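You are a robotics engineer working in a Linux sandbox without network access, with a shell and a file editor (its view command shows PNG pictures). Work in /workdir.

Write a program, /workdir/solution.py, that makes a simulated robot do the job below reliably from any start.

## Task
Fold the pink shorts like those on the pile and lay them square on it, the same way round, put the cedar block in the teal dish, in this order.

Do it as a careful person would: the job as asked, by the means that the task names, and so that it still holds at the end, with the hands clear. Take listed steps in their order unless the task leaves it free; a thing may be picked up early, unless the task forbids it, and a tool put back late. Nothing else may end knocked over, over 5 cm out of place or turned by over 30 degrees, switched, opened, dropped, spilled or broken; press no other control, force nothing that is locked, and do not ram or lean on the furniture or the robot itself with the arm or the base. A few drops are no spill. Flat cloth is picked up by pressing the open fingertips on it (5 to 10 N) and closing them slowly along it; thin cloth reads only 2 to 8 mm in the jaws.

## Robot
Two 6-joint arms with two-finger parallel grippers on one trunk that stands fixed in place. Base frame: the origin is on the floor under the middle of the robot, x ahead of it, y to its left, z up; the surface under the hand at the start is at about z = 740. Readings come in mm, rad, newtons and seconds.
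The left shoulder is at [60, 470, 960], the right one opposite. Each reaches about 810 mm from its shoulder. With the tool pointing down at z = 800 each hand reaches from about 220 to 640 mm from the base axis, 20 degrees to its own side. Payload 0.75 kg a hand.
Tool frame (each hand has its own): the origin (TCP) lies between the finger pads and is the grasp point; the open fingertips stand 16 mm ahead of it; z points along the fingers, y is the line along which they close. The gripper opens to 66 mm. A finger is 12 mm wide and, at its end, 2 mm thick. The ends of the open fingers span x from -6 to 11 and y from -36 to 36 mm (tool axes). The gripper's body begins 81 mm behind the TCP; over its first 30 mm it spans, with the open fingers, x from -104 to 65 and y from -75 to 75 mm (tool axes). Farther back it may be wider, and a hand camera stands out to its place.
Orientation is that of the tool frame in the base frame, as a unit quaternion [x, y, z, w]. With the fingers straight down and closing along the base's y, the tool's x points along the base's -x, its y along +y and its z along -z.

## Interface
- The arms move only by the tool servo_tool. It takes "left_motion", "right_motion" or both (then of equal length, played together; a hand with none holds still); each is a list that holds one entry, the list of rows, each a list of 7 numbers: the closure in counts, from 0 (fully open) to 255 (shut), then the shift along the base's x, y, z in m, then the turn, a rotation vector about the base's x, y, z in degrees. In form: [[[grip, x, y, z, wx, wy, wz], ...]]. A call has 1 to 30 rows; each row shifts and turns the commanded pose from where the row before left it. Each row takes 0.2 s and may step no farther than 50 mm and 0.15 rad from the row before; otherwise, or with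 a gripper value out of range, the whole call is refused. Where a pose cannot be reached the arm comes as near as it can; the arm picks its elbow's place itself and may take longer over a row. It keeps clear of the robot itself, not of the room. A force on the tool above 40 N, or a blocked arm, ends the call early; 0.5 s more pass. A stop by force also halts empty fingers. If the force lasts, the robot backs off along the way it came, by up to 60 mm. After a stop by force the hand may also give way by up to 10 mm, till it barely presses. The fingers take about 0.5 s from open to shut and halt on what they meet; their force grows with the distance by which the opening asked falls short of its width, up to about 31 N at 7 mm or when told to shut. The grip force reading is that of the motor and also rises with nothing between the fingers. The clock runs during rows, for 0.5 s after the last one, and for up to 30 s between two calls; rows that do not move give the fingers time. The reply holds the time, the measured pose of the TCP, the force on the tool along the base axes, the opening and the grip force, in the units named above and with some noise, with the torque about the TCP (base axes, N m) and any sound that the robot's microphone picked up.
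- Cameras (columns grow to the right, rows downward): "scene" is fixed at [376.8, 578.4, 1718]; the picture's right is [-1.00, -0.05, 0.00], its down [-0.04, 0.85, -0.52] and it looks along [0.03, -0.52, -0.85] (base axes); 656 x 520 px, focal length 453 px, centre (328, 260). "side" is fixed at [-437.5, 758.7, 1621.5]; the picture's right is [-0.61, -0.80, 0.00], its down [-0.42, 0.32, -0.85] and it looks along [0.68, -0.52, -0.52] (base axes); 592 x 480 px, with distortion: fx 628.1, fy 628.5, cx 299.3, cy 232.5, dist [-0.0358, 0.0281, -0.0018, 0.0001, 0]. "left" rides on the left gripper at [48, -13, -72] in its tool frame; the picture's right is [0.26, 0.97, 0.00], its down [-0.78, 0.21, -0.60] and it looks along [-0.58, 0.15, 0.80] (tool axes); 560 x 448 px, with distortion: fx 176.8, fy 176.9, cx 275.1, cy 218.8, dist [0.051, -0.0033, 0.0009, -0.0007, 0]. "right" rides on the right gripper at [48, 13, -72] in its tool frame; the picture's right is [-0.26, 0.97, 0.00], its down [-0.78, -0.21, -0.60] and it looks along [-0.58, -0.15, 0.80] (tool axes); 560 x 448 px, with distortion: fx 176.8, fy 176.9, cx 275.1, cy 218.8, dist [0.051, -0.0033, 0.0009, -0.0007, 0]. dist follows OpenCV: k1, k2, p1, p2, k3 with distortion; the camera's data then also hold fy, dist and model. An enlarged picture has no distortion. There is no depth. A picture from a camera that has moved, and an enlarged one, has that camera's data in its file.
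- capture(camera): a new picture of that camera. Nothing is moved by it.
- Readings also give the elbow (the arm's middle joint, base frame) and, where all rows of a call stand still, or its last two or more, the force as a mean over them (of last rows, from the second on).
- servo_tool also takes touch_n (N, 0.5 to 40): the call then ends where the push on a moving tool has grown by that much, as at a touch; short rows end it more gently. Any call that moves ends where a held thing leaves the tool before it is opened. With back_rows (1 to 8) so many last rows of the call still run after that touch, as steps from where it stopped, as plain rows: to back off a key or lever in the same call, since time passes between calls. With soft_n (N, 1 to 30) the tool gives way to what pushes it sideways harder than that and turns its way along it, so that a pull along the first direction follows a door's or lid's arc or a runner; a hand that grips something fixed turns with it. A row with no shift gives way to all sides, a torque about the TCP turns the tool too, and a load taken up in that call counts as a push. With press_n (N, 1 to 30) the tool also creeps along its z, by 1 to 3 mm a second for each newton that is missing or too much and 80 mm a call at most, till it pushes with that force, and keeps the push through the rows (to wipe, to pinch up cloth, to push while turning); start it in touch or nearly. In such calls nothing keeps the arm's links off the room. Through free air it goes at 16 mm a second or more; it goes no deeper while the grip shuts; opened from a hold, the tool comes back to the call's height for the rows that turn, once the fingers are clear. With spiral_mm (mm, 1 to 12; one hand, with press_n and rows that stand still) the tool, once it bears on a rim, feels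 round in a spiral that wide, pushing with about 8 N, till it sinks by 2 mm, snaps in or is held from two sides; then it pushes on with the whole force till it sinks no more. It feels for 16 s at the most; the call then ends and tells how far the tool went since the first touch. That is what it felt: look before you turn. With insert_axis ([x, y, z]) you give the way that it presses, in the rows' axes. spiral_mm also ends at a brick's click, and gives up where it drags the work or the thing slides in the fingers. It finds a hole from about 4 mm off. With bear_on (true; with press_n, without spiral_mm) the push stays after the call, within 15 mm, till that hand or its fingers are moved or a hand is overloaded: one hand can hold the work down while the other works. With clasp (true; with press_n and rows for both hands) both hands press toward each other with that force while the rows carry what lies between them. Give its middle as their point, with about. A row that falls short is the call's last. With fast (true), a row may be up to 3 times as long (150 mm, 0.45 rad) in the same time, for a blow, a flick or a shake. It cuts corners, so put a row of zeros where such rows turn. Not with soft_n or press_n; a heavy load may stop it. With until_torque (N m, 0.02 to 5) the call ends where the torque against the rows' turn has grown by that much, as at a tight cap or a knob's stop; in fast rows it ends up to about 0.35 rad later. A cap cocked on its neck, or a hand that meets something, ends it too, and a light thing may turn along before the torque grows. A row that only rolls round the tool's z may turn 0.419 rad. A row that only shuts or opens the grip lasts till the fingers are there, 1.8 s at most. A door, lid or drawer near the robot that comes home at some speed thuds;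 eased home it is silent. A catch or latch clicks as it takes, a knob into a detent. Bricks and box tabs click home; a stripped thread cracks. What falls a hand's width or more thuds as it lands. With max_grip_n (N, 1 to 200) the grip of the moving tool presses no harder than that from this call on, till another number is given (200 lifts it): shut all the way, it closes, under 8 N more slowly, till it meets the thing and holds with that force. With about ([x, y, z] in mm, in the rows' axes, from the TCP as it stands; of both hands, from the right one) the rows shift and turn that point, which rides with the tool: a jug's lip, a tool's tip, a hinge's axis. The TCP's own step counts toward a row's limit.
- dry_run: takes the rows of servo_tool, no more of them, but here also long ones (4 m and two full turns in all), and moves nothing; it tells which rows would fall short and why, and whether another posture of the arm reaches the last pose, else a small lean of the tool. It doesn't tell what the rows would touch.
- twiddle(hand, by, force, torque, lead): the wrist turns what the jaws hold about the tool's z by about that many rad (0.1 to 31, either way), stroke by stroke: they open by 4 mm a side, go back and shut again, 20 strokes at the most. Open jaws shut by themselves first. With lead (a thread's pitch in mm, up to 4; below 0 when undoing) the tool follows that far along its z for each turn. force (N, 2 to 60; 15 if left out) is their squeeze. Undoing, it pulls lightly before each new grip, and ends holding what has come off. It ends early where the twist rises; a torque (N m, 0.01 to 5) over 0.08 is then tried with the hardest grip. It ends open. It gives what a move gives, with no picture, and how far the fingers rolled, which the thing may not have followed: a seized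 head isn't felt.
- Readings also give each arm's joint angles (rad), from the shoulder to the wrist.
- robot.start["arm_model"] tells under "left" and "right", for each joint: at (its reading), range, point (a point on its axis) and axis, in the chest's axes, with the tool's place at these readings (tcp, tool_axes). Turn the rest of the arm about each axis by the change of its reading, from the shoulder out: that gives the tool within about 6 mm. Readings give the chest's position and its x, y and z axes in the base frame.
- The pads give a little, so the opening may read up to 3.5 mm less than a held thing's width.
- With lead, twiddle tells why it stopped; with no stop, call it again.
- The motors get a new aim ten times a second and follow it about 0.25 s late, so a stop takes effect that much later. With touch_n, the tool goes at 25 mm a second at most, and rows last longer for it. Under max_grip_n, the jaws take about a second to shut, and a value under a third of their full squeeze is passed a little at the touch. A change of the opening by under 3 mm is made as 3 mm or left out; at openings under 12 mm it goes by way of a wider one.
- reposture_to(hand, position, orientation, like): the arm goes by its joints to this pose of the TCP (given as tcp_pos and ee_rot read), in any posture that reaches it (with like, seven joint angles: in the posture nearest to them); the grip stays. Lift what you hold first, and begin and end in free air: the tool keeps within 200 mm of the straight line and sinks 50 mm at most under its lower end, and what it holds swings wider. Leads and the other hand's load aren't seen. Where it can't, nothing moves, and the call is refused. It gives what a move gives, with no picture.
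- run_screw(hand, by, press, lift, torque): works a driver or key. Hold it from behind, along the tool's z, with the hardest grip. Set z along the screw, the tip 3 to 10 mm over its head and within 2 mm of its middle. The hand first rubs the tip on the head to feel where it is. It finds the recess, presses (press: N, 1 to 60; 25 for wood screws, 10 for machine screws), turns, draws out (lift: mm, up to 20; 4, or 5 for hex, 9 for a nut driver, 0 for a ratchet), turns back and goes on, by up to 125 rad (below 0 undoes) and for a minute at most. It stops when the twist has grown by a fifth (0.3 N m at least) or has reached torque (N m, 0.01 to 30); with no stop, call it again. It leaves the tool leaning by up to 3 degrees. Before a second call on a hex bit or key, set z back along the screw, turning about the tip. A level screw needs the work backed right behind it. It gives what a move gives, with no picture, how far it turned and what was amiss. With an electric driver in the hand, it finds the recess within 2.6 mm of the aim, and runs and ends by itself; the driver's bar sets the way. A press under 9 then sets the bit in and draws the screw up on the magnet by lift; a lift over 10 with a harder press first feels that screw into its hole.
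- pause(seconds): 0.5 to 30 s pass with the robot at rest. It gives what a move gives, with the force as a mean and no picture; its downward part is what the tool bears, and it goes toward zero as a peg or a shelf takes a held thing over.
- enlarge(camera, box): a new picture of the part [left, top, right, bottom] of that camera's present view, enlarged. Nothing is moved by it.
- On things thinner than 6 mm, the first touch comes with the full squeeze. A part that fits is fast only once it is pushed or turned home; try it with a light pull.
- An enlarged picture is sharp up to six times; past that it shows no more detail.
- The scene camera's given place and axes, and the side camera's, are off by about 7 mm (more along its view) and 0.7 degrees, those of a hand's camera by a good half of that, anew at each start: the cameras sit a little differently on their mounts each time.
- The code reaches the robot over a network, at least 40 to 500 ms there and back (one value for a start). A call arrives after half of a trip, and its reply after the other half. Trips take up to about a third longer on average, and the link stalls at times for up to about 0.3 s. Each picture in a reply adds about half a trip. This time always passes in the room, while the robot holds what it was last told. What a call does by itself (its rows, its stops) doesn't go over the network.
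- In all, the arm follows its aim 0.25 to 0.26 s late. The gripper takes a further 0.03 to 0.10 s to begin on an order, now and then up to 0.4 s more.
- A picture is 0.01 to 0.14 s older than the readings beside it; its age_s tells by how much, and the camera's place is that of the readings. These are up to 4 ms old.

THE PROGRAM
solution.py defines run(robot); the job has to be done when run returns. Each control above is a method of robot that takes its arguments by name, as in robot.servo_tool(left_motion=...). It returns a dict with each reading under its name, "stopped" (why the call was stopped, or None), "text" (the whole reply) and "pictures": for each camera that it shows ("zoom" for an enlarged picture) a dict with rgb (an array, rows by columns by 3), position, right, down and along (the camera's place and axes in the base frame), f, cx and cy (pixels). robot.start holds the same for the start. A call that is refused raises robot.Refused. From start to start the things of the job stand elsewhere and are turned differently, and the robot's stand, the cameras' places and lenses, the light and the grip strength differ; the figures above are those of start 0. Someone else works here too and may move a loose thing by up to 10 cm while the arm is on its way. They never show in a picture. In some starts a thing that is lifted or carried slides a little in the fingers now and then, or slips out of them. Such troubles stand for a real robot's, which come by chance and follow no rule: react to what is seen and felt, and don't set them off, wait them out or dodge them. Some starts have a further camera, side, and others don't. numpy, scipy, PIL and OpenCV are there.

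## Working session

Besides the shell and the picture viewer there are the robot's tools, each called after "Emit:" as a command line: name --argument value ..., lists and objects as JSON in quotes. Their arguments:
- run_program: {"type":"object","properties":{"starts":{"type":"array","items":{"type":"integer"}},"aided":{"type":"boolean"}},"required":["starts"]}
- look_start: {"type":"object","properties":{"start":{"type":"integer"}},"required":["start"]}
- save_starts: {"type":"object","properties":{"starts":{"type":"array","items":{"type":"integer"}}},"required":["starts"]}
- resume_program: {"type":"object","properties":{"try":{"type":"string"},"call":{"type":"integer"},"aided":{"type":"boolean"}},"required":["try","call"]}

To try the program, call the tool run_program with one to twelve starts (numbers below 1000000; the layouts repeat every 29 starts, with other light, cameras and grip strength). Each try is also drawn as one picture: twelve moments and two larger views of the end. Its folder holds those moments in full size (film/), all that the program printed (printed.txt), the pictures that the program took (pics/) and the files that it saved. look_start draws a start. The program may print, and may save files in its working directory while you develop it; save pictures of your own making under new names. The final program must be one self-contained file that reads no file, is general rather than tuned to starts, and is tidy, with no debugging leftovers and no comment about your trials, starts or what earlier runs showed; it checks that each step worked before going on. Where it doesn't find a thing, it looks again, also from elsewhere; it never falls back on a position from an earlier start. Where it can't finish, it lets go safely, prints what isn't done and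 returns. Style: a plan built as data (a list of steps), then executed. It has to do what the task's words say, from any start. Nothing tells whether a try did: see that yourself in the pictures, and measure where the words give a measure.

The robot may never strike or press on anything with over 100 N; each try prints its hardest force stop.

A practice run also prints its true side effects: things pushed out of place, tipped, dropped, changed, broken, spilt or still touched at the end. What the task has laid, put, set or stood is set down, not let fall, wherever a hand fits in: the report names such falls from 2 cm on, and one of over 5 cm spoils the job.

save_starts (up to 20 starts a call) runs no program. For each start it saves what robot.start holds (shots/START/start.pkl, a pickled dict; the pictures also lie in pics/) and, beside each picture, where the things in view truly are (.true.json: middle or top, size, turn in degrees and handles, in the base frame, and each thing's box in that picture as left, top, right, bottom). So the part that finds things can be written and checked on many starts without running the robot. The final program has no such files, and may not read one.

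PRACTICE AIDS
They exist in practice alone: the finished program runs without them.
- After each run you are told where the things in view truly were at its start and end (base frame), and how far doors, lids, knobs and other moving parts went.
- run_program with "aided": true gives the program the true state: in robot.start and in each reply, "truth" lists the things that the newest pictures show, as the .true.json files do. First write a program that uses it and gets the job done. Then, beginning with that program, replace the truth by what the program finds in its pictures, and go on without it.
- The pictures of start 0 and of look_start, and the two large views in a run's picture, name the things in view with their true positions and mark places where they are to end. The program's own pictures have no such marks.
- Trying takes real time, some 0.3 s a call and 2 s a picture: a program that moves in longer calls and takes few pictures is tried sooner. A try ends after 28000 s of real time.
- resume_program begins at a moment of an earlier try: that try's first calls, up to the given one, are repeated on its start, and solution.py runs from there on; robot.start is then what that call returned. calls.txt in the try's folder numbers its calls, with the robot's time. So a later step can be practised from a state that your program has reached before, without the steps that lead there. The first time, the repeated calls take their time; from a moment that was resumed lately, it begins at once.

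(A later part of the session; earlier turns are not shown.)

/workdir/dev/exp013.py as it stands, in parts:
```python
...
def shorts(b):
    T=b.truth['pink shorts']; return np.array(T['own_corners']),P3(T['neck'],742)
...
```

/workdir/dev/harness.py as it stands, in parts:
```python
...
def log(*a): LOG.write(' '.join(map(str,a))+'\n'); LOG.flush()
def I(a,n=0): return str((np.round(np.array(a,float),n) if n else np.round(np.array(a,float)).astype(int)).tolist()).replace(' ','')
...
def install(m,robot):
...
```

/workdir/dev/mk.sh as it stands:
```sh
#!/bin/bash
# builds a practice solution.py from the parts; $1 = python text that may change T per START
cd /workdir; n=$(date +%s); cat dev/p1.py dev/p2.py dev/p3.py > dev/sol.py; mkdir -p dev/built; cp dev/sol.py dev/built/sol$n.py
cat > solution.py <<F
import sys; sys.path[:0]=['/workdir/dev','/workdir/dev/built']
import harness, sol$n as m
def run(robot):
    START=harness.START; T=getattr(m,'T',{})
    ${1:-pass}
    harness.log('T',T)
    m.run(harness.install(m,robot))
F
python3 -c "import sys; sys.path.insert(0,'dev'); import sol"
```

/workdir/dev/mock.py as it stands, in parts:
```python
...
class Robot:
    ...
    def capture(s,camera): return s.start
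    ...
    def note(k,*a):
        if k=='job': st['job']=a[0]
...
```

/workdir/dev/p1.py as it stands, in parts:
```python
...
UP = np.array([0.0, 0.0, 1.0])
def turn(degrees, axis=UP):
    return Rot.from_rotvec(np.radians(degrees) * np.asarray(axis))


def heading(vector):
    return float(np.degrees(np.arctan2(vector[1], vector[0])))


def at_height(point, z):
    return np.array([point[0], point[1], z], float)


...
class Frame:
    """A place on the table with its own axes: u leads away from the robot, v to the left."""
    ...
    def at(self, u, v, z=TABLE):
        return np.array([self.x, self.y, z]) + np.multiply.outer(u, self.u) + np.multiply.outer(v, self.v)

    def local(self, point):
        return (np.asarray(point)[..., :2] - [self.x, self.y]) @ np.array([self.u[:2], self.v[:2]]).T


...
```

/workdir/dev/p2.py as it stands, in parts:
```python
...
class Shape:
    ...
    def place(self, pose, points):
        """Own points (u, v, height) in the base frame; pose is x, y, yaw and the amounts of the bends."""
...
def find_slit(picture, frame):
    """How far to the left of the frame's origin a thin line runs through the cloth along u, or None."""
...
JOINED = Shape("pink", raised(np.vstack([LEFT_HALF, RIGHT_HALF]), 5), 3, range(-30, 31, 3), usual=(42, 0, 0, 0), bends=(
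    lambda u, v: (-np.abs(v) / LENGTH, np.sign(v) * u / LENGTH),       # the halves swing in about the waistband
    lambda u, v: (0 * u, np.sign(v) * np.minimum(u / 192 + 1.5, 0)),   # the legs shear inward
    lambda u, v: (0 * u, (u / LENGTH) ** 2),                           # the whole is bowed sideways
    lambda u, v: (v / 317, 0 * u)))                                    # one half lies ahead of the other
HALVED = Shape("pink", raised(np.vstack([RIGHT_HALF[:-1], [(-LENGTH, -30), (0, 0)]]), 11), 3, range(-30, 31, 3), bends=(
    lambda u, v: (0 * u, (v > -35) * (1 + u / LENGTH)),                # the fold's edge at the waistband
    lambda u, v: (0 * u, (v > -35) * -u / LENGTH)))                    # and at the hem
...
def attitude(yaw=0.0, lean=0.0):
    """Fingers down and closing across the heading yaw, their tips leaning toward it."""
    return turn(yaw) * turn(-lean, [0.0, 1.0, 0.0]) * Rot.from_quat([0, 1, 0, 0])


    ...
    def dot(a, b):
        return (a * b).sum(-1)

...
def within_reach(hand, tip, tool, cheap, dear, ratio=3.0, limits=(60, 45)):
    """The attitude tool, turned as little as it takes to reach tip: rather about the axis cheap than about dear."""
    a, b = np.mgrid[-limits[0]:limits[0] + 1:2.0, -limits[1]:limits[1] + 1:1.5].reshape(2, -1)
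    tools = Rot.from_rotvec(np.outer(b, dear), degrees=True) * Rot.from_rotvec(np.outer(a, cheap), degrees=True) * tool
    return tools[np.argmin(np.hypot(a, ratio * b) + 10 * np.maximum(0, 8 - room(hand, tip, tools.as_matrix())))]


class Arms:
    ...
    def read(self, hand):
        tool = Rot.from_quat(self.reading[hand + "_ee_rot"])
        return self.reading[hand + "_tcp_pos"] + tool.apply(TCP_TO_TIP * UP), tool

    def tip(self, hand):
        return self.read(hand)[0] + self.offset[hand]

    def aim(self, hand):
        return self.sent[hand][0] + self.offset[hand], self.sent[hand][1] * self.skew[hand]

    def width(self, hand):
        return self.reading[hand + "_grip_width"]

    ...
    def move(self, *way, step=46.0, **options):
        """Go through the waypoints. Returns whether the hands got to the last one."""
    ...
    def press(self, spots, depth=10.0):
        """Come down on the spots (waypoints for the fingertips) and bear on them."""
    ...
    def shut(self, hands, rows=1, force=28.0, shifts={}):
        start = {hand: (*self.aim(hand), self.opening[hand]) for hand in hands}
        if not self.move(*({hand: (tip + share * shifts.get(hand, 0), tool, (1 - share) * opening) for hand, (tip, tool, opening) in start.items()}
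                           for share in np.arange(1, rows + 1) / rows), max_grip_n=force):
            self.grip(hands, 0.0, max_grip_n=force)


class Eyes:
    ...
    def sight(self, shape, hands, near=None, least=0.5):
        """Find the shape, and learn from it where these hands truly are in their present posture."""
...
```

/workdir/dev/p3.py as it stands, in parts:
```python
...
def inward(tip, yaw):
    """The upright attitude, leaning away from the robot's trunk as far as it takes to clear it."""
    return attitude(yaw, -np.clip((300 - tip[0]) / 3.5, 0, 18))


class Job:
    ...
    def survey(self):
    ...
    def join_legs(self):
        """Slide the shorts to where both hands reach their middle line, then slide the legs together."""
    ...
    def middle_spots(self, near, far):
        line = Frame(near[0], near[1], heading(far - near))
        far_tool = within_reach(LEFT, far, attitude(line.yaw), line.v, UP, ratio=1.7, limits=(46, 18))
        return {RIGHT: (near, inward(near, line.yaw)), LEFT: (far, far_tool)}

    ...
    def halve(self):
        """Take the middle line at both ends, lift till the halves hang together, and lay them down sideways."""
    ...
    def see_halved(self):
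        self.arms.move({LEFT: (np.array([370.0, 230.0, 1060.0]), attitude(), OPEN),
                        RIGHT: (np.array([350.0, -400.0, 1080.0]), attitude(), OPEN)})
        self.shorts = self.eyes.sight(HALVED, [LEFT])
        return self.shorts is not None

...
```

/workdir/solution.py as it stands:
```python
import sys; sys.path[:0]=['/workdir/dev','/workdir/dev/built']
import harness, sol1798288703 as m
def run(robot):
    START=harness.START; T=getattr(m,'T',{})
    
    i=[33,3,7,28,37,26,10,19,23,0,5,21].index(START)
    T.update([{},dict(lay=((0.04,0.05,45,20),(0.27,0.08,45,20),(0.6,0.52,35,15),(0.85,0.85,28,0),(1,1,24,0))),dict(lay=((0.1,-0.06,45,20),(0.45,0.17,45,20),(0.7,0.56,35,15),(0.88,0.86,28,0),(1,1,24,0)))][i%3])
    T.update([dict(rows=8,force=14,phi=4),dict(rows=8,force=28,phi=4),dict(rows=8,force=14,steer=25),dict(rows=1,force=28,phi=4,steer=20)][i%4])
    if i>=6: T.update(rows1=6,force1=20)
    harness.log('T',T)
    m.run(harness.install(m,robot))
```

```bash
cd /workdir; cat > dev/e1.py <<'EOF'
"""pinch statistics"""
import numpy as np, harness
from harness import I, log
def run(m, robot, kind, seed):
    w=harness.install(m,robot); job=m.Job(w); m.note('job',job); arms=job.arms; L,R=m.HANDS; UP=m.UP
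    rng=np.random.default_rng(seed)
    job.survey(); job.join_legs()
    def truth(): return m.note('truth')
    def st(h):
        r=arms.reading; tip,Q=arms.read(h); t=np.degrees(np.arcsin((Q*arms.skew[h]).apply([0,1,0])[2]))
        return [tip[2],t,r[h+'_contact_force'][2],float(np.dot(r[h+'_torque'],Q.apply([1,0,0])))]
    trials=[(t,d) for d in(9,18) for t in(-3,-1.5,0,1.5,3)]+[(0,5),(0,26),(0,13)]
    trials=[trials[i] for i in rng.permutation(len(trials))]
    if kind=='N':
        for tilt,depth in trials:
            spots=job.middle_spots(job.middle.at(m.NEAR_PINCH,0,m.CLOTH),job.middle.at(m.FAR_PINCH,0,m.CLOTH))
            arms.move({R:(spots[R][0]+[15,-25,130],spots[R][1],66.)})
            pose=job.eyes.sight(m.JOINED,[R])
            if pose is None: break
            near=m.JOINED.place(pose,(m.NEAR_PINCH,0,2)); far=m.JOINED.place(pose,(-60,0,2)); line=m.Frame(near[0],near[1],m.heading(far-near))
            slit=m.find_slit(job.eyes.pictures[0],line) or 0.
            near=line.at(max(0,228-near[0]),slit,m.CLOTH); tool=m.turn(tilt,line.u)*m.inward(near,line.yaw)
            t0=truth(); arms.press({R:(near,tool)},depth); a=st(R); w.capture(camera='right'); down=arms.aim(R)
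            arms.shut([R]); b=st(R); wd=arms.width(R); t1=truth()
            arms.move({R:(m.at_height(down[0],790),down[1])},step=25); t2=truth(); w.capture(camera='right')
            arms.move({R:down},step=25); arms.move({R:(*down,33.)},{R:(*down,66.)}); arms.move({R:(down[0]+60*UP,down[1])})
            d1=line.local(t1)-line.local(t0); d2=line.local(t2)-line.local(t0)
            log('TRIAL N',tilt,depth,I(a,2),I(b,2),wd,'shut',I([d1[0,1],-d1[1,1]]),'lift',I([d2[0,1],-d2[1,1]]),'span',round(line.local(t0)[1,1]-line.local(t0)[0,1]),w.n)
    else:
        job.halve(); job.see_halved()
        def tools(frame,tips,tilt=0):
            return {h:(tip,m.within_reach(h,tip,tool,frame.v,frame.u),66.) for h,tool,tip in zip(m.HANDS,(m.attitude(frame.yaw-90,36),m.turn(tilt,frame.v)*m.attitude(frame.yaw+90)),tips)}
        for k,(tilt,depth) in enumerate(trials):
            if k%4==0:
                s=m.Frame(*job.shorts[:3]); arms.move(tools(s,[s.at(m.CROSS_LINE,30,900),s.at(m.CROSS_LINE,-230,900)]))
                job.shorts=job.eyes.sight(m.HALVED,m.HANDS)
                if job.shorts is None: break
                s=m.Frame(*job.shorts[:3]); mid=s.local(m.HALVED.place(job.shorts,[(m.CROSS_LINE,-17,0)]))[0,1]
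            line=m.Frame(*s.at(m.CROSS_LINE+rng.uniform(-8,8),0)[:2],s.yaw)
            t0=truth(); arms.press(tools(line,line.at(np.zeros(2),np.array([mid-42,-238]),m.CLOTH),tilt),depth); a=st(R); down={h:arms.aim(h) for h in m.HANDS}
            arms.shut(m.HANDS); b=st(R); wd=arms.width(R); t1=truth(); w.capture(camera='right')
            arms.move({h:(*down[h],33.) for h in down},{h:(*down[h],66.) for h in down}); arms.move({h:(down[h][0]+60*UP,down[h][1]) for h in down})
            d1=line.local(t1)-line.local(t0)
            log('TRIAL X',tilt,depth,I(a,2),I(b,2),wd,arms.width(L),'top',I([d1[0,0],-d1[3,0]]),'low',I([d1[1,0],-d1[2,0]]),'len',I([t0[3,0]-t0[0,0],t0[2,0]-t0[1,0]]),w.n)
    m.note('snap','final')
EOF
cp dev/e1.py dev/built/e1a.py
dev/mk.sh "import e1a; return e1a.run(m,robot,'N' if START in (7,19,3,28,10) else 'X',START)"; cat solution.py; cat dev/mock.py | head -50
```

```text
import sys; sys.path[:0]=['/workdir/dev','/workdir/dev/built']
import harness, sol1798290813 as m
def run(robot):
    START=harness.START; T=getattr(m,'T',{})
    import e1a; return e1a.run(m,robot,'N' if START in (7,19,3,28,10) else 'X',START)
    harness.log('T',T)
    m.run(harness.install(m,robot))
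import sys; sys.path.insert(0,'/workdir/dev')
import numpy as np, geo, sol as m
from scipy.spatial.transform import Rotation as R
class Robot:
    class Refused(Exception): pass
    def __init__(s,i): s.start=geo.start(i); s.r={k:v for k,v in s.start.items()}; s.t=0
    def capture(s,camera): return s.start
    def servo_tool(s,**kw):
        r=dict(s.r); fr=sys._getframe(1)
        while fr.f_code.co_name in('move','grip','press'): fr=fr.f_back
        for h in m.HANDS:
            if h+'_motion' in kw:
                p=np.array(r[h+'_tcp_pos']); Q=R.from_quat(r[h+'_ee_rot']); worst=(99,)
                rows=kw[h+'_motion'][0]; assert 1<=len(rows)<=30
                for row in rows:
                    assert np.linalg.norm(row[1:4])<=.05 and np.linalg.norm(row[4:])<=np.degrees(.15),(row,fr.f_lineno)
                    p=p+np.array(row[1:4])*1000; Q=R.from_rotvec(row[4:],degrees=True)*Q
                    g=m.room(h,p+Q.apply([0,0,16]),Q.as_matrix())
                    if g<worst[0]: worst=(g,p.round().tolist(),Q.apply([0,0,1]).round(2).tolist())
                if worst[0]<0: print('  reach',fr.f_code.co_name,fr.f_lineno,h,round(worst[0]),*worst[1:])
                if V: print(fr.f_code.co_name,fr.f_lineno,h,len(rows),p.round(),'z',Q.apply([0,0,1]).round(2),'y',Q.apply([0,1,0]).round(2))
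                r[h+'_tcp_pos']=p.tolist(); r[h+'_ee_rot']=Q.as_quat().tolist(); r[h+'_grip_width']=max(66*(1-row[0]/255),getattr(s,'held',5))
        s.t+=len(rows)*.2+.8; s.r=r; return r
V=len(sys.argv)>1 and sys.argv[1]=='v'
for i in map(int,sys.argv[1+V:]):
    T=geo.fulltruth(i); S=T['pink shorts']['neck']; b=T.get('folded blue shorts') or T.get('folded yellow shorts') or dict(centre=[380,S[1]-490],yaw=-90); st={'pile':np.array([*b['centre'][:2],b['yaw']+90])}
    def note(k,*a):
        if k=='job': st['job']=a[0]
    d=T.get('cedar block') or dict(centre=[700,-450],yaw=0); st['block']=np.array([*d['centre'][:2],d['yaw']])
    def find(self,shape,*a,**k):
        j=st['job']
        if shape is m.JOINED: return np.array([j.middle.x,j.middle.y,5,42,0,0,0.])
        if shape is m.HALVED: return np.array([668,215,0,0,0.])
        if shape in (): pass
        if shape is m.PILE or shape is m.PACKET: return st['pile'] if j.pile is None else np.array([j.pile.x,j.pile.y,j.pile.yaw])
        if shape is m.BLOCK: return st['block'].copy()
        d=T['teal dish']; return np.array([*(d.get('centre') or d['top'])[:2],d['yaw']])
    if 'sb' not in globals(): sb,db,tb=m.Job.set_block,m.Job.draw_block,m.Job.take_block
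    def set_block(self,hand,spot,tool): sb(self,hand,spot,tool); st['block']=np.array([*spot[:2],m.heading(-tool.apply([1,0,0]))])
    def draw_block(self,hand,block): db(self,hand,block); st['block'][:2]=self.arms.tip(hand)[:2]; print('  drawn',block.round(),st['block'].round())
    def take_block(self,*a): r.held=36; return tb(self,*a)
    m.Job.set_block,m.Job.draw_block,m.Job.take_block=set_block,draw_block,take_block
    m.note=note; m.Eyes.find=find; m.Eyes.calibrate=lambda s,x:np.array([S[0],S[1],0.]); m.Eyes.look=lambda s,h:[None]*2; m.Eyes.correct_hands=lambda s,p:0; m.find_slit=lambda *a:0; m.pink_extent=lambda p,f,u,v,z:v[40]
    import os; m.T.update(eval(os.environ.get('T','{}'))) if hasattr(m,'T') else 0
    r=Robot(i); m.run(r); print('start',i,'time',round(r.t))
```

Emit:
run_program --starts '[7,19,3,28,10,33,37,26,23,0,5,21]' --aided true

```text
start 7: the program ran to its end; ended at 219 s after 228 calls; force stops 2, the hardest at 40 N; side effects: none; picture: runs/020_start7/film.png
truly, at the start (base frame, mm): pink shorts middle [476.0, 40.0, 743.0], its own corners (two of the hem, then the upper outer ends) [[238.0, -277.0, 746.0], [238.0, 357.0, 746.0], [718.0, 239.0, 746.0], [717.0, -155.0, 750.0]], the middle of its top edge [718.0, 40.0, 743.0], 100% lying open; cedar block middle [646.0, -395.0, 751.0], turned -134.0 degrees; teal dish top [451.0, 439.0, 744.0], turned -82.0 degrees; teal dish middle [451.0, 439.0, 751.0], turned -82.0 degrees; folded blue shorts middle [367.0, -443.0, 764.0], turned -84.0 degrees; folded yellow shorts middle [373.0, -448.0, 748.0], turned -87.0 degrees
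truly, at the end (base frame, mm): pink shorts middle [460.0, 60.0, 742.0], its own corners (two of the hem, then the upper outer ends) [[237.0, -229.0, 742.0], [183.0, 297.0, 741.0], [673.0, 282.0, 745.0], [713.0, -111.0, 749.0]], the middle of its top edge [695.0, 84.0, 743.0], 96% lying open; cedar block middle [646.0, -395.0, 751.0], turned -134.0 degrees; teal dish top [451.0, 439.0, 744.0], turned -82.0 degrees; teal dish middle [451.0, 439.0, 751.0], turned -82.0 degrees

start 19: the program ran to its end; ended at 204 s after 228 calls; force stops 2, the hardest at 40 N; side effects: none; picture: runs/020_start19/film.png
truly, at the start (base frame, mm): pink shorts middle [476.0, -60.0, 743.0], its own corners (two of the hem, then the upper outer ends) [[238.0, -377.0, 746.0], [238.0, 257.0, 746.0], [718.0, 139.0, 746.0], [717.0, -255.0, 750.0]], the middle of its top edge [718.0, -60.0, 743.0], 100% lying open; cedar block middle [721.0, -427.0, 751.0], turned -169.0 degrees; teal dish top [585.0, 321.0, 744.0], turned -84.0 degrees; folded blue shorts middle [391.0, -545.0, 764.0], turned -83.0 degrees; folded yellow shorts middle [398.0, -550.0, 748.0], turned -86.0 degrees; teal dish middle [585.0, 321.0, 751.0], turned -84.0 degrees
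truly, at the end (base frame, mm): pink shorts middle [443.0, 39.0, 744.0], its own corners (two of the hem, then the upper outer ends) [[225.0, -225.0, 755.0], [163.0, 217.0, 704.0], [632.0, 269.0, 745.0], [702.0, -111.0, 750.0]], the middle of its top edge [690.0, 84.0, 742.0], 88% lying open; cedar block middle [721.0, -427.0, 751.0], turned -169.0 degrees; teal dish top [585.0, 321.0, 744.0], turned -84.0 degrees; teal dish middle [585.0, 321.0, 751.0], turned -84.0 degrees

start 3: the program ran to its end; ended at 271 s after 226 calls; force stops 3, the hardest at 40 N; side effects: none; picture: runs/020_start3/film.png
truly, at the start (base frame, mm): pink shorts middle [426.0, 90.0, 743.0], its own corners (two of the hem, then the upper outer ends) [[188.0, -227.0, 746.0], [188.0, 407.0, 746.0], [668.0, 289.0, 746.0], [667.0, -105.0, 750.0]], the middle of its top edge [668.0, 90.0, 743.0], 100% lying open; cedar block middle [638.0, -433.0, 751.0], turned -116.0 degrees; teal dish top [612.0, 424.0, 744.0], turned -82.0 degrees; folded blue shorts middle [359.0, -423.0, 764.0], turned -89.0 degrees; folded yellow shorts middle [365.0, -428.0, 748.0], turned -92.0 degrees; teal dish middle [612.0, 424.0, 751.0], turned -82.0 degrees
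truly, at the end (base frame, mm): pink shorts middle [397.0, 58.0, 746.0], its own corners (two of the hem, then the upper outer ends) [[155.0, -145.0, 756.0], [105.0, 207.0, 746.0], [591.0, 278.0, 746.0], [642.0, -108.0, 750.0]], the middle of its top edge [649.0, 88.0, 742.0], 82% lying open; cedar block middle [638.0, -433.0, 751.0], turned -116.0 degrees; teal dish top [612.0, 424.0, 744.0], turned -82.0 degrees; teal dish middle [612.0, 424.0, 751.0], turned -82.0 degrees

start 28: the program ran to its end; ended at 174 s after 220 calls; force stops 6, the hardest at 40 N; side effects: none; picture: runs/020_start28/film.png
truly, at the start (base frame, mm): pink shorts middle [426.0, 40.0, 743.0], its own corners (two of the hem, then the upper outer ends) [[188.0, -277.0, 746.0], [188.0, 357.0, 746.0], [668.0, 239.0, 746.0], [667.0, -155.0, 750.0]], the middle of its top edge [668.0, 40.0, 743.0], 100% lying open; cedar block middle [655.0, -400.0, 751.0], turned 0.0 degrees; teal dish top [550.0, 409.0, 744.0], turned -112.0 degrees; folded blue shorts middle [406.0, -473.0, 764.0], turned -90.0 degrees; teal dish middle [550.0, 409.0, 751.0], turned -112.0 degrees
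truly, at the end (base frame, mm): pink shorts middle [401.0, 59.0, 744.0], its own corners (two of the hem, then the upper outer ends) [[160.0, -184.0, 752.0], [123.0, 249.0, 754.0], [610.0, 274.0, 746.0], [646.0, -116.0, 750.0]], the middle of its top edge [652.0, 80.0, 742.0], 89% lying open; cedar block middle [655.0, -400.0, 751.0], turned 0.0 degrees; teal dish top [550.0, 409.0, 744.0], turned -112.0 degrees; teal dish middle [550.0, 409.0, 751.0], turned -112.0 degrees

start 10: the program ran to its end; ended at 183 s after 228 calls; force stops 1, the hardest at 40 N; side effects: none; picture: runs/020_start10/film.png
truly, at the start (base frame, mm): pink shorts middle [476.0, -60.0, 743.0], its own corners (two of the hem, then the upper outer ends) [[238.0, -377.0, 746.0], [238.0, 257.0, 746.0], [718.0, 139.0, 746.0], [717.0, -255.0, 750.0]], the middle of its top edge [718.0, -60.0, 743.0], 100% lying open; cedar block middle [615.0, -551.0, 751.0], turned 141.0 degrees; teal dish top [531.0, 336.0, 744.0], turned -76.0 degrees; folded blue shorts middle [410.0, -549.0, 764.0], turned -85.0 degrees; folded yellow shorts middle [417.0, -554.0, 748.0], turned -88.0 degrees; teal dish middle [531.0, 336.0, 751.0], turned -76.0 degrees
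truly, at the end (base frame, mm): pink shorts middle [458.0, 48.0, 743.0], its own corners (two of the hem, then the upper outer ends) [[238.0, -243.0, 742.0], [178.0, 287.0, 740.0], [666.0, 273.0, 744.0], [712.0, -120.0, 749.0]], the middle of its top edge [693.0, 75.0, 743.0], 95% lying open; cedar block middle [615.0, -551.0, 751.0], turned 141.0 degrees; teal dish top [531.0, 336.0, 744.0], turned -76.0 degrees; teal dish middle [531.0, 336.0, 751.0], turned -76.0 degrees

start 33: the program ran to its end; ended at 191 s after 170 calls; force stops 1, the hardest at 40 N; side effects: none; picture: runs/020_start33/film.png
truly, at the start (base frame, mm): pink shorts middle [476.0, 90.0, 743.0], its own corners (two of the hem, then the upper outer ends) [[238.0, -227.0, 746.0], [238.0, 407.0, 746.0], [718.0, 289.0, 746.0], [717.0, -105.0, 750.0]], the middle of its top edge [718.0, 90.0, 743.0], 100% lying open; cedar block middle [651.0, -271.0, 751.0], turned -57.0 degrees; teal dish top [627.0, 440.0, 744.0], turned -99.0 degrees; folded blue shorts middle [407.0, -418.0, 764.0], turned -89.0 degrees; folded yellow shorts middle [414.0, -424.0, 748.0], turned -91.0 degrees; teal dish middle [627.0, 440.0, 751.0], turned -99.0 degrees
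truly, at the end (base frame, mm): pink shorts middle [442.0, 68.0, 749.0], its own corners (two of the hem, then the upper outer ends) [[212.0, 0.0, 769.0], [175.0, -4.0, 747.0], [613.0, 17.0, 742.0], [638.0, -44.0, 750.0]], the middle of its top edge [680.0, 144.0, 757.0], 45% lying open; cedar block middle [651.0, -271.0, 751.0], turned -57.0 degrees; teal dish top [627.0, 440.0, 744.0], turned -99.0 degrees; teal dish middle [627.0, 440.0, 751.0], turned -99.0 degrees; folded blue shorts middle [407.0, -418.0, 764.0], turned -89.0 degrees; folded yellow shorts middle [414.0, -424.0, 748.0], turned -91.0 degrees

start 37: the program ran to its end; ended at 198 s after 169 calls; force stops 0; side effects: none; picture: runs/020_start37/film.png
truly, at the start (base frame, mm): pink shorts middle [426.0, -10.0, 743.0], its own corners (two of the hem, then the upper outer ends) [[188.0, -327.0, 746.0], [188.0, 307.0, 746.0], [668.0, 189.0, 746.0], [667.0, -205.0, 750.0]], the middle of its top edge [668.0, -10.0, 743.0], 100% lying open; cedar block middle [614.0, -477.0, 751.0], turned 45.0 degrees; teal dish top [555.0, 341.0, 744.0], turned -103.0 degrees; teal dish middle [555.0, 341.0, 751.0], turned -103.0 degrees
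truly, at the end (base frame, mm): pink shorts middle [398.0, 80.0, 749.0], its own corners (two of the hem, then the upper outer ends) [[245.0, 20.0, 775.0], [141.0, -13.0, 743.0], [561.0, 53.0, 741.0], [616.0, 17.0, 749.0]], the middle of its top edge [618.0, 195.0, 746.0], 44% lying open; cedar block middle [614.0, -477.0, 751.0], turned 45.0 degrees; teal dish top [555.0, 341.0, 744.0], turned -103.0 degrees; teal dish middle [555.0, 341.0, 751.0], turned -103.0 degrees

start 26: the program ran to its end; ended at 201 s after 169 calls; force stops 0; side effects: none; picture: runs/020_start26/film.png
truly, at the start (base frame, mm): pink shorts middle [476.0, -10.0, 743.0], its own corners (two of the hem, then the upper outer ends) [[238.0, -327.0, 746.0], [238.0, 307.0, 746.0], [718.0, 189.0, 746.0], [717.0, -205.0, 750.0]], the middle of its top edge [718.0, -10.0, 743.0], 100% lying open; cedar block middle [635.0, -452.0, 751.0], turned -126.0 degrees; teal dish top [624.0, 378.0, 744.0], turned -103.0 degrees; folded blue shorts middle [413.0, -486.0, 764.0], turned -89.0 degrees
truly, at the end (base frame, mm): pink shorts middle [464.0, 76.0, 748.0], its own corners (two of the hem, then the upper outer ends) [[222.0, 14.0, 762.0], [195.0, -7.0, 744.0], [625.0, 38.0, 742.0], [654.0, -28.0, 750.0]], the middle of its top edge [700.0, 155.0, 753.0], 44% lying open; cedar block middle [635.0, -452.0, 751.0], turned -126.0 degrees; teal dish top [624.0, 378.0, 744.0], turned -103.0 degrees; teal dish middle [624.0, 378.0, 751.0], turned -103.0 degrees

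start 23: the program ran to its end; ended at 267 s after 169 calls; force stops 1, the hardest at 40 N; side effects: none; picture: runs/020_start23/film.png
truly, at the start (base frame, mm): pink shorts middle [426.0, -60.0, 743.0], its own corners (two of the hem, then the upper outer ends) [[188.0, -377.0, 746.0], [188.0, 257.0, 746.0], [668.0, 139.0, 746.0], [667.0, -255.0, 750.0]], the middle of its top edge [668.0, -60.0, 743.0], 100% lying open; cedar block middle [629.0, -427.0, 751.0], turned 170.0 degrees; teal dish top [586.0, 275.0, 744.0], turned -64.0 degrees; folded blue shorts middle [380.0, -547.0, 764.0], turned -93.0 degrees; folded yellow shorts middle [386.0, -553.0, 748.0], turned -96.0 degrees
truly, at the end (base frame, mm): pink shorts middle [432.0, 43.0, 748.0], its own corners (two of the hem, then the upper outer ends) [[188.0, 45.0, 769.0], [151.0, 61.0, 744.0], [572.0, -19.0, 743.0], [601.0, -111.0, 751.0]], the middle of its top edge [681.0, 32.0, 741.0], 44% lying open; cedar block middle [629.0, -427.0, 751.0], turned 170.0 degrees; teal dish top [587.0, 294.0, 744.0], turned -65.0 degrees; teal dish middle [587.0, 294.0, 751.0], turned -65.0 degrees

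start 0: the program ran to its end; ended at 182 s after 169 calls; force stops 1, the hardest at 40 N; side effects: none; picture: runs/020_start0/film.png
truly, at the start (base frame, mm): pink shorts middle [426.0, 90.0, 743.0], its own corners (two of the hem, then the upper outer ends) [[188.0, -227.0, 746.0], [188.0, 407.0, 746.0], [668.0, 289.0, 746.0], [667.0, -105.0, 750.0]], the middle of its top edge [668.0, 90.0, 743.0], 100% lying open; cedar block middle [622.0, -364.0, 751.0], turned 84.0 degrees; teal dish top [558.0, 427.0, 744.0], turned -95.0 degrees; folded blue shorts middle [311.0, -415.0, 764.0], turned -91.0 degrees; folded yellow shorts middle [317.0, -420.0, 748.0], turned -94.0 degrees; teal dish middle [558.0, 427.0, 751.0], turned -95.0 degrees
truly, at the end (base frame, mm): pink shorts middle [435.0, 62.0, 749.0], its own corners (two of the hem, then the upper outer ends) [[212.0, -36.0, 765.0], [187.0, -52.0, 743.0], [589.0, 45.0, 742.0], [637.0, -30.0, 751.0]], the middle of its top edge [674.0, 153.0, 747.0], 43% lying open; cedar block middle [622.0, -364.0, 751.0], turned 84.0 degrees; teal dish top [558.0, 427.0, 744.0], turned -95.0 degrees; teal dish middle [558.0, 427.0, 751.0], turned -95.0 degrees; folded blue shorts middle [311.0, -415.0, 764.0], turned -91.0 degrees; folded yellow shorts middle [317.0, -420.0, 748.0], turned -94.0 degrees

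start 5: the program ran to its end; ended at 246 s after 169 calls; force stops 4, the hardest at 40 N; side effects: none; picture: runs/020_start5/film.png
truly, at the start (base frame, mm): pink shorts middle [426.0, 90.0, 743.0], its own corners (two of the hem, then the upper outer ends) [[188.0, -227.0, 746.0], [188.0, 407.0, 746.0], [668.0, 289.0, 746.0], [667.0, -105.0, 750.0]], the middle of its top edge [668.0, 90.0, 743.0], 100% lying open; cedar block middle [659.0, -393.0, 751.0], turned -101.0 degrees; teal dish top [521.0, 498.0, 744.0], turned -113.0 degrees; folded blue shorts middle [310.0, -417.0, 764.0], turned -89.0 degrees; folded yellow shorts middle [317.0, -423.0, 748.0], turned -92.0 degrees; teal dish middle [521.0, 498.0, 751.0], turned -113.0 degrees
truly, at the end (base frame, mm): pink shorts middle [459.0, 61.0, 750.0], its own corners (two of the hem, then the upper outer ends) [[261.0, -79.0, 755.0], [264.0, -89.0, 742.0], [603.0, 74.0, 743.0], [665.0, -6.0, 748.0]], the middle of its top edge [680.0, 178.0, 747.0], 40% lying open; cedar block middle [659.0, -393.0, 751.0], turned -101.0 degrees; teal dish top [521.0, 498.0, 744.0], turned -113.0 degrees; teal dish middle [521.0, 498.0, 751.0], turned -113.0 degrees; folded blue shorts middle [310.0, -417.0, 764.0], turned -89.0 degrees; folded yellow shorts middle [317.0, -423.0, 748.0], turned -92.0 degrees

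start 21: the program ran to its end; ended at 206 s after 169 calls; force stops 2, the hardest at 40 N; side effects: none; picture: runs/020_start21/film.png
truly, at the start (base frame, mm): pink shorts middle [426.0, 40.0, 743.0], its own corners (two of the hem, then the upper outer ends) [[188.0, -277.0, 746.0], [188.0, 357.0, 746.0], [668.0, 239.0, 746.0], [667.0, -155.0, 750.0]], the middle of its top edge [668.0, 40.0, 743.0], 100% lying open; cedar block middle [719.0, -252.0, 751.0], turned -98.0 degrees; teal dish top [638.0, 364.0, 744.0], turned -117.0 degrees; folded blue shorts middle [342.0, -457.0, 764.0], turned -80.0 degrees; folded yellow shorts middle [349.0, -462.0, 748.0], turned -83.0 degrees; teal dish middle [638.0, 364.0, 751.0], turned -117.0 degrees
truly, at the end (base frame, mm): pink shorts middle [447.0, 46.0, 749.0], its own corners (two of the hem, then the upper outer ends) [[204.0, -30.0, 767.0], [174.0, -20.0, 744.0], [607.0, 25.0, 743.0], [642.0, -64.0, 753.0]], the middle of its top edge [692.0, 112.0, 747.0], 44% lying open; cedar block middle [719.0, -252.0, 751.0], turned -98.0 degrees; teal dish top [638.0, 364.0, 744.0], turned -117.0 degrees; teal dish middle [638.0, 364.0, 751.0], turned -117.0 degrees; folded blue shorts middle [342.0, -457.0, 764.0], turned -80.0 degrees; folded yellow shorts middle [349.0, -462.0, 748.0], turned -83.0 degrees
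```

```bash
cd /workdir; for s in 7 19 3 28 10; do echo "== $s"; grep TRIAL runs/020_start$s/log.txt | cut -c9- | nl -w1 | sort -k3,3n -k2,2n | tr -d '[]' | sed 's/shut//;s/lift//;s/span//'; done
```

```text
== 7
7	0 5 778.12,4.27,23.2,-1.33 776.92,4.27,22.3,-1.26 0.0  0,0  0,0  529 130
3	-3 9 778.51,1.49,26.3,-1.9 776.71,1.49,24.0,-1.76 0.8  0,0  0,0  529 66
6	-1.5 9 777.81,3.08,24.8,-1.64 776.51,3.32,23.1,-1.89 0.8  0,0  0,0  529 114
10	0 9 777.63,4.55,25.0,-1.42 776.73,4.68,24.9,-1.5 0.0  0,0  0,0  529 178
8	1.5 9 776.55,5.82,23.6,-1.37 774.86,5.95,21.4,-1.59 0.0  0,0  0,0  529 146
5	3 9 775.5,7.48,22.7,-1.06 774.2,7.59,21.0,-1.19 0.0  0,0  0,0  529 98
9	0 13 775.54,5.1,27.3,-1.57 774.24,5.22,25.8,-1.76 0.8  0,0  0,0  529 162
11	-3 18 777.21,2.17,30.5,-2.11 776.21,2.19,-0.7,-0.24 0.0  0,0  0,0  529 195
1	-1.5 18 805.31,3.01,-0.2,-0.42 805.7,2.34,-0.9,0.11 0.0  0,0  0,0  529 34
4	0 18 775.45,5.05,28.2,-1.84 773.74,5.07,26.8,-2.15 0.8  0,0  0,0  529 82
2	1.5 18 774.57,6.45,27.0,-1.45 772.38,6.93,26.6,-1.89 0.0  0,0  0,0  529 50
12	3 18 759.78,6.7,19.7,-1.3 757.98,6.82,19.6,-1.2 0.0  0,0  0,0  529 211
13	0 26 760.85,5.12,25.3,-1.59 759.85,5.23,25.3,-1.47 0.0  0,0  0,0  529 227
== 19
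6	0 5 777.7,4.63,23.4,-0.97 777.29,4.51,23.4,-1.34 0.0  0,0  0,0  538 115
5	-3 9 778.14,2.08,27.6,-1.29 777.64,2.19,27.0,-1.48 0.0  0,0  0,0  538 99
10	-1.5 9 745.75,-0.46,8.1,0.16 745.45,-0.58,8.3,-0.18 3.9  17,1  12,13  508 179
8	0 9 764.69,3.71,20.3,-0.77 764.39,3.71,18.8,-0.85 0.0  0,0  0,0  538 147
11	1.5 9 746.19,2.45,9.3,0.48 745.78,2.66,7.6,-0.22 3.4  4,0  -1,3  483 195
4	3 9 773.89,7.46,23.0,-1.15 773.49,7.46,23.3,-1.44 0.0  0,0  0,0  537 83
9	0 13 745.67,0.83,14.0,0.57 745.47,1.61,9.8,-0.14 3.9  19,11  15,27  539 163
7	-3 18 775.05,2.73,30.2,-1.78 774.15,2.73,28.9,-2.12 0.0  0,0  0,0  538 131
13	-1.5 18 745.54,0.14,16.4,-0.11 745.24,0.81,13.2,-0.26 4.0  4,0  -3,12  454 227
3	0 18 774.42,5.56,29.8,-1.58 773.72,5.56,29.1,-1.88 0.0  0,0  0,0  537 67
2	1.5 18 771.45,6.66,28.5,-1.49 770.95,6.66,28.6,-1.64 0.0  0,0  0,0  530 51
1	3 18 781.57,9.53,37.4,-1.32 779.89,9.98,34.6,-1.8 0.0  0,0  0,0  530 35
12	0 26 745.26,1.59,26.3,0.92 745.15,2.36,21.6,0.2 6.8  12,2  -1,25  479 211
== 3
10	0 5 743.73,-0.1,9.1,0.29 743.82,0.54,7.7,0.26 11.5  17,-2  15,5  416 177
5	-3 9 745.19,-2.44,4.7,0.2 743.79,-2.42,4.9,0.21 3.9  14,9  11,23  484 97
6	-1.5 9 744.9,-0.88,3.9,0.22 743.69,-0.87,6.2,-0.19 3.9  5,9  4,19  473 113
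3	0 9 796.94,3.07,0.3,-0.44 796.55,2.61,-0.8,-0.1 0.0  0,0  0,0  535 65
12	1.5 9 744.06,1.43,12.7,0.63 743.74,2.57,9.0,-0.13 5.3  13,-3  6,0  379 209
7	3 9 745.01,2.79,7.9,0.47 744.53,3.38,5.9,-0.08 3.9  14,6  13,20  468 129
2	0 13 758.27,1.75,7.1,0.09 755.56,1.59,6.6,-0.49 0.0  0,0  0,0  535 50
11	-3 18 743.85,-1.33,17.5,-0.17 743.23,-0.84,15.9,-0.32 5.3  27,2  22,19  413 193
9	-1.5 18 743.19,0.24,17.0,0.44 743.3,0.77,15.6,-0.19 3.7  29,11  25,27  450 161
8	0 18 762.71,0.29,2.6,0.3 761.53,0.07,3.1,-0.23 3.0  0,0  0,-1  449 145
13	1.5 18 743.95,1.82,21.1,1.02 743.44,3.16,17.2,0.26 5.3  30,-1  22,16  383 225
1	3 18 799.72,3.09,-4.2,-0.29 800.84,2.21,-3.8,0.15 0.0  0,0  0,0  535 34
4	0 26 744.32,1.98,18.2,-0.72 743.33,2.52,14.0,-0.36 3.0  21,20  21,43  535 81
== 28
2	0 5 799.89,-0.38,25.9,-2.68 799.27,-0.27,26.4,-2.38 0.0  0,0  0,0  529 50
12	-3 9 740.59,-2.35,7.8,-0.41 739.99,-2.35,5.4,-0.24 3.5  12,15  6,27  488 203
9	-1.5 9 796.66,-0.52,0.3,-0.1 795.96,-0.27,0.9,0.1 0.0  0,0  0,0  529 155
11	0 9 739.99,0.47,5.7,-0.04 739.29,0.58,5.0,-0.08 7.0  -1,1  -2,13  497 187
7	1.5 9 794.94,1.99,26.8,-2.48 793.12,2.54,24.6,-2.04 0.0  0,0  0,0  529 125
4	3 9 792.24,3.87,27.0,-2.27 790.11,4.4,23.8,-2.21 0.0  0,0  0,0  529 80
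8	0 13 787.81,-1.53,19.1,-1.99 787.41,-1.53,18.4,-1.68 0.0  0,0  0,0  529 140
6	-3 18 790.56,-3.66,19.7,-3.37 790.26,-3.77,18.6,-2.38 0.0  0,0  0,0  529 110
5	-1.5 18 800.49,-1.24,26.3,-2.76 799.06,-1.02,25.3,-2.4 0.0  0,0  0,0  529 95
10	0 18 738.87,0.64,10.6,0.44 738.57,1.07,7.9,0.28 4.3  23,17  18,33  529 171
13	1.5 18 739.02,2.55,13.4,-0.02 738.32,2.55,12.1,-0.48 5.1  36,-1  28,8  454 219
3	3 18 786.95,1.71,19.9,-1.88 786.45,1.83,19.1,-1.57 0.0  0,0  0,0  529 65
1	0 26 789.75,4.05,25.9,-1.97 789.04,4.16,25.1,-2.06 0.0  0,0  0,0  529 35
== 10
2	0 5 775.63,4.49,22.2,-0.93 774.94,4.61,19.7,-1.27 0.0  0,0  0,0  533 51
12	-3 9 775.38,2.08,26.5,-1.5 774.98,2.08,25.1,-1.63 0.0  0,0  0,0  533 211
1	-1.5 9 785.21,4.57,36.5,-2.24 784.41,4.69,35.0,-2.0 0.0  0,0  0,0  533 35
6	0 9 775.02,4.39,25.7,-1.37 773.43,4.71,24.2,-1.48 0.0  0,0  0,0  533 115
4	1.5 9 772.78,5.86,22.9,-1.29 771.58,5.97,21.3,-1.4 0.0  0,0  0,0  533 83
7	3 9 771.33,7.08,24.5,-1.15 770.43,7.4,22.3,-1.06 0.0  0,0  0,0  533 131
9	0 13 773.64,4.93,27.3,-1.25 772.74,4.93,25.1,-1.42 0.0  0,0  0,0  533 163
10	-3 18 774.38,2.75,30.5,-1.73 773.68,2.87,29.9,-1.5 0.0  0,0  0,0  533 179
11	-1.5 18 772.72,4.21,29.5,-1.46 772.12,4.43,29.2,-1.34 0.0  0,0  0,0  533 195
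5	0 18 772.44,5.39,30.0,-1.36 771.95,5.51,29.3,-1.36 0.0  0,0  0,0  533 99
13	1.5 18 770.6,6.7,28.3,-1.26 770.0,6.93,27.5,-1.11 0.0  0,0  0,0  533 227
3	3 18 768.76,8.27,27.2,-1.31 768.26,8.27,25.3,-1.49 0.0  0,0  0,0  533 67
8	0 26 769.67,6.01,32.3,-1.56 769.28,6.14,32.4,-1.57 0.0  0,0  0,0  533 147
```

```bash
cd /workdir; for s in 33 37 26 23 0 5 21; do echo "== $s"; grep TRIAL runs/020_start$s/log.txt | cut -c9- | nl -w1 | sort -k3,3n -k2,2n | awk '{print $1,$2,$3,$4,$6,$9,$11,$13}'| tr -d '[]'; done
```

```text
== 33
1 0 5 744.11,-0.4,10.9,-0.03 7.6 29,11 20,1 479,443
2 -3 9 744.92,-3.24,17.6,-0.66 7.1 34,10 30,4 466,442
4 -1.5 9 744.21,-1.7,14.6,-0.66 9.7 32,16 29,9 451,432
12 0 9 744.21,-0.52,9.1,-0.33 6.4 21,1 18,0 426,437
9 1.5 9 744.22,0.88,6.9,-0.09 8.5 27,12 24,5 441,432
7 3 9 744.21,2.58,8.6,-0.34 7.4 30,11 27,3 447,431
11 0 13 744.11,-0.83,11.8,-0.3 8.7 32,9 12,6 436,434
10 -3 18 745.22,-3.54,18.2,-0.63 7.6 30,5 27,0 446,439
8 -1.5 18 745.43,-2.16,16.6,-0.63 8.5 21,9 15,2 446,432
13 0 18 744.11,-0.82,18.4,-0.55 6.7 26,8 19,1 434,440
3 1.5 18 743.31,0.73,22.7,-0.65 8.7 30,12 27,5 453,433
6 3 18 743.6,2.04,16.7,-0.47 10.3 24,13 20,5 448,432
5 0 26 744.61,-1.07,30.5,-0.9 9.4 15,-1 13,-2 431,416
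== 37
3 0 5 741.5,1.44,8.0,-0.22 6.2 27,13 19,7 435,420
8 -3 9 743.56,-2.05,15.3,-0.67 6.2 23,3 16,0 402,399
7 -1.5 9 742.63,-0.27,15.5,-0.59 7.1 30,11 20,6 411,405
13 0 9 741.31,1.17,13.9,-0.35 6.1 57,10 8,4 391,410
2 1.5 9 741.2,2.57,12.5,0.03 6.2 32,12 18,6 453,426
12 3 9 741.5,4.02,10.7,-0.1 8.6 35,16 21,10 393,413
4 0 13 741.0,1.04,17.6,-0.41 6.1 30,5 22,2 426,415
9 -3 18 743.88,-2.35,23.2,-0.93 8.0 40,14 10,9 412,406
10 -1.5 18 743.05,-0.9,23.8,-0.85 7.4 43,2 24,1 400,415
6 0 18 741.51,0.88,21.7,-0.75 7.6 33,15 18,10 416,405
1 1.5 18 740.8,1.86,20.1,0.03 8.5 43,9 31,2 473,435
11 3 18 740.8,3.55,20.8,-0.03 10.0 37,12 25,8 390,411
5 0 26 741.61,0.48,27.5,-1.04 7.0 42,14 33,9 428,415
== 26
3 0 5 746.73,0.9,11.7,0.04 9.9 14,17 13,7 463,425
8 -3 9 746.7,-2.05,16.4,-0.52 6.6 26,16 17,6 449,426
11 -1.5 9 746.42,-2.5,15.5,-0.38 6.7 27,11 23,3 437,425
5 0 9 746.32,0.96,15.5,0.24 6.8 33,5 4,0 454,418
9 1.5 9 746.6,-3.6,15.6,-0.45 7.2 24,12 26,5 442,428
13 3 9 748.26,-4.2,18.0,-0.53 7.4 18,16 16,0 440,431
2 0 13 746.43,0.49,17.6,0.28 7.3 19,7 16,1 462,423
7 -3 18 746.51,-2.2,23.3,-0.76 7.8 25,15 18,5 454,427
10 -1.5 18 747.01,-4.69,22.7,-0.73 7.9 26,9 22,1 440,425
1 0 18 746.23,0.33,21.7,0.34 7.5 35,11 20,4 480,428
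4 1.5 18 746.74,1.47,21.6,0.44 8.1 31,-2 28,-2 454,419
12 3 18 746.12,-2.32,23.6,-0.58 9.5 32,13 28,3 441,430
6 0 26 745.52,0.02,26.7,0.05 10.4 25,5 32,-3 449,425
== 23
10 0 5 745.2,-0.5,6.1,-0.07 6.8 23,12 21,4 449,434
11 -3 9 746.24,-3.49,13.0,-0.46 7.4 23,9 22,3 447,432
12 -1.5 9 745.52,-2.06,10.7,-0.21 5.9 19,6 16,0 440,429
8 0 9 744.71,-0.39,11.1,-0.21 6.8 28,15 27,10 444,426
1 1.5 9 744.3,0.98,18.6,-0.32 6.0 28,23 20,19 488,452
13 3 9 744.8,2.19,9.8,0.11 6.5 42,17 11,10 435,430
9 0 13 744.4,-0.5,15.5,-0.38 7.0 15,7 16,-2 443,425
3 -3 18 746.88,-3.97,27.3,-1.06 7.5 26,15 23,7 464,434
2 -1.5 18 745.84,-2.51,26.8,-0.99 12.1 22,14 19,5 470,436
7 0 18 744.3,-0.42,19.9,-0.58 7.2 13,20 12,12 445,425
5 1.5 18 744.0,0.63,20.2,-0.15 8.1 26,8 23,0 453,429
6 3 18 744.4,2.05,20.0,0.41 7.9 29,10 26,6 450,432
4 0 26 745.82,-1.06,1.2,0.02 8.1 26,-2 23,-3 455,430
== 0
1 0 5 746.53,-0.17,15.6,0.12 9.9 22,20 14,8 474,407
7 -3 9 747.11,-2.93,18.9,-0.7 8.5 19,8 18,2 448,397
13 -1.5 9 747.11,-2.09,13.8,-0.37 7.7 25,15 12,10 435,403
2 0 9 746.53,-0.4,16.0,0.12 8.3 24,10 20,2 450,396
8 1.5 9 746.61,-2.76,18.0,-0.59 8.5 27,16 23,4 454,401
4 3 9 748.78,2.44,17.2,0.32 8.3 9,12 8,3 457,404
6 0 13 746.32,-0.56,20.6,0.2 8.1 32,13 28,5 452,401
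5 -3 18 746.92,-3.41,27.5,-0.85 8.7 23,4 23,0 449,402
9 -1.5 18 746.12,-1.84,25.0,-0.7 7.7 30,9 29,-1 448,401
3 0 18 746.04,-0.8,23.5,0.16 8.3 24,6 24,0 447,395
12 1.5 18 746.74,0.61,18.6,0.29 7.7 32,6 27,3 435,404
10 3 18 746.54,0.15,24.3,0.45 8.4 37,4 36,1 450,408
11 0 26 746.93,-1.06,2.5,-0.06 7.3 31,7 20,1 448,407
== 5
7 0 5 746.69,-4.39,6.0,-0.33 8.7 19,9 19,0 423,352
10 -3 9 745.24,-3.14,3.0,-0.27 8.0 35,1 35,-2 435,366
2 -1.5 9 745.35,-3.24,2.5,-0.03 8.7 38,1 37,0 452,387
6 0 9 746.07,-3.89,1.5,-0.3 8.0 45,-3 46,-3 438,372
3 1.5 9 745.54,-2.95,9.0,-0.31 7.6 23,7 22,2 439,374
8 3 9 745.97,-3.66,8.2,-0.34 8.0 25,6 25,1 426,359
4 0 13 743.91,-0.68,9.6,-0.31 8.7 19,8 18,5 439,375
12 -3 18 744.96,-3.89,18.7,-0.71 8.0 33,16 33,2 432,362
9 -1.5 18 745.47,-4.31,17.9,-0.61 8.0 28,3 28,-1 429,362
5 0 18 744.75,-2.76,18.8,-0.68 8.4 19,8 18,2 440,376
13 1.5 18 746.5,-4.76,-0.1,-0.05 6.8 43,-6 43,-5 415,353
1 3 18 742.5,0.76,21.8,-0.76 9.1 34,24 32,9 478,405
11 0 26 745.9,-5.3,23.7,-1.01 8.4 23,7 24,0 427,356
== 21
10 0 5 746.61,-0.18,6.9,-0.1 8.3 27,9 25,5 433,420
8 -3 9 747.75,-3.54,11.6,-0.5 7.0 22,10 19,5 455,434
5 -1.5 9 746.83,-1.93,10.7,-0.39 7.8 23,15 23,6 465,432
13 0 9 745.92,-0.35,12.5,-0.24 8.8 22,16 19,9 438,429
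11 1.5 9 746.22,1.29,11.5,0.14 7.0 34,12 31,2 442,429
4 3 9 746.62,-1.16,12.3,-0.61 6.2 19,9 18,3 465,432
12 0 13 745.72,-0.29,15.4,-0.33 8.3 26,18 23,10 441,428
7 -3 18 747.46,-3.76,19.4,-0.86 7.0 27,1 22,-1 455,432
6 -1.5 18 746.34,-2.05,21.2,-0.79 7.5 29,12 18,6 459,427
3 0 18 745.83,-0.79,18.0,-0.64 8.1 21,16 17,10 460,428
1 1.5 18 747.57,-3.63,25.3,-0.94 9.4 36,6 32,0 481,441
2 3 18 746.61,-0.83,1.2,-0.24 6.5 29,11 26,3 473,436
9 0 26 746.73,-0.8,2.3,-0.12 8.8 34,14 31,9 448,431
```

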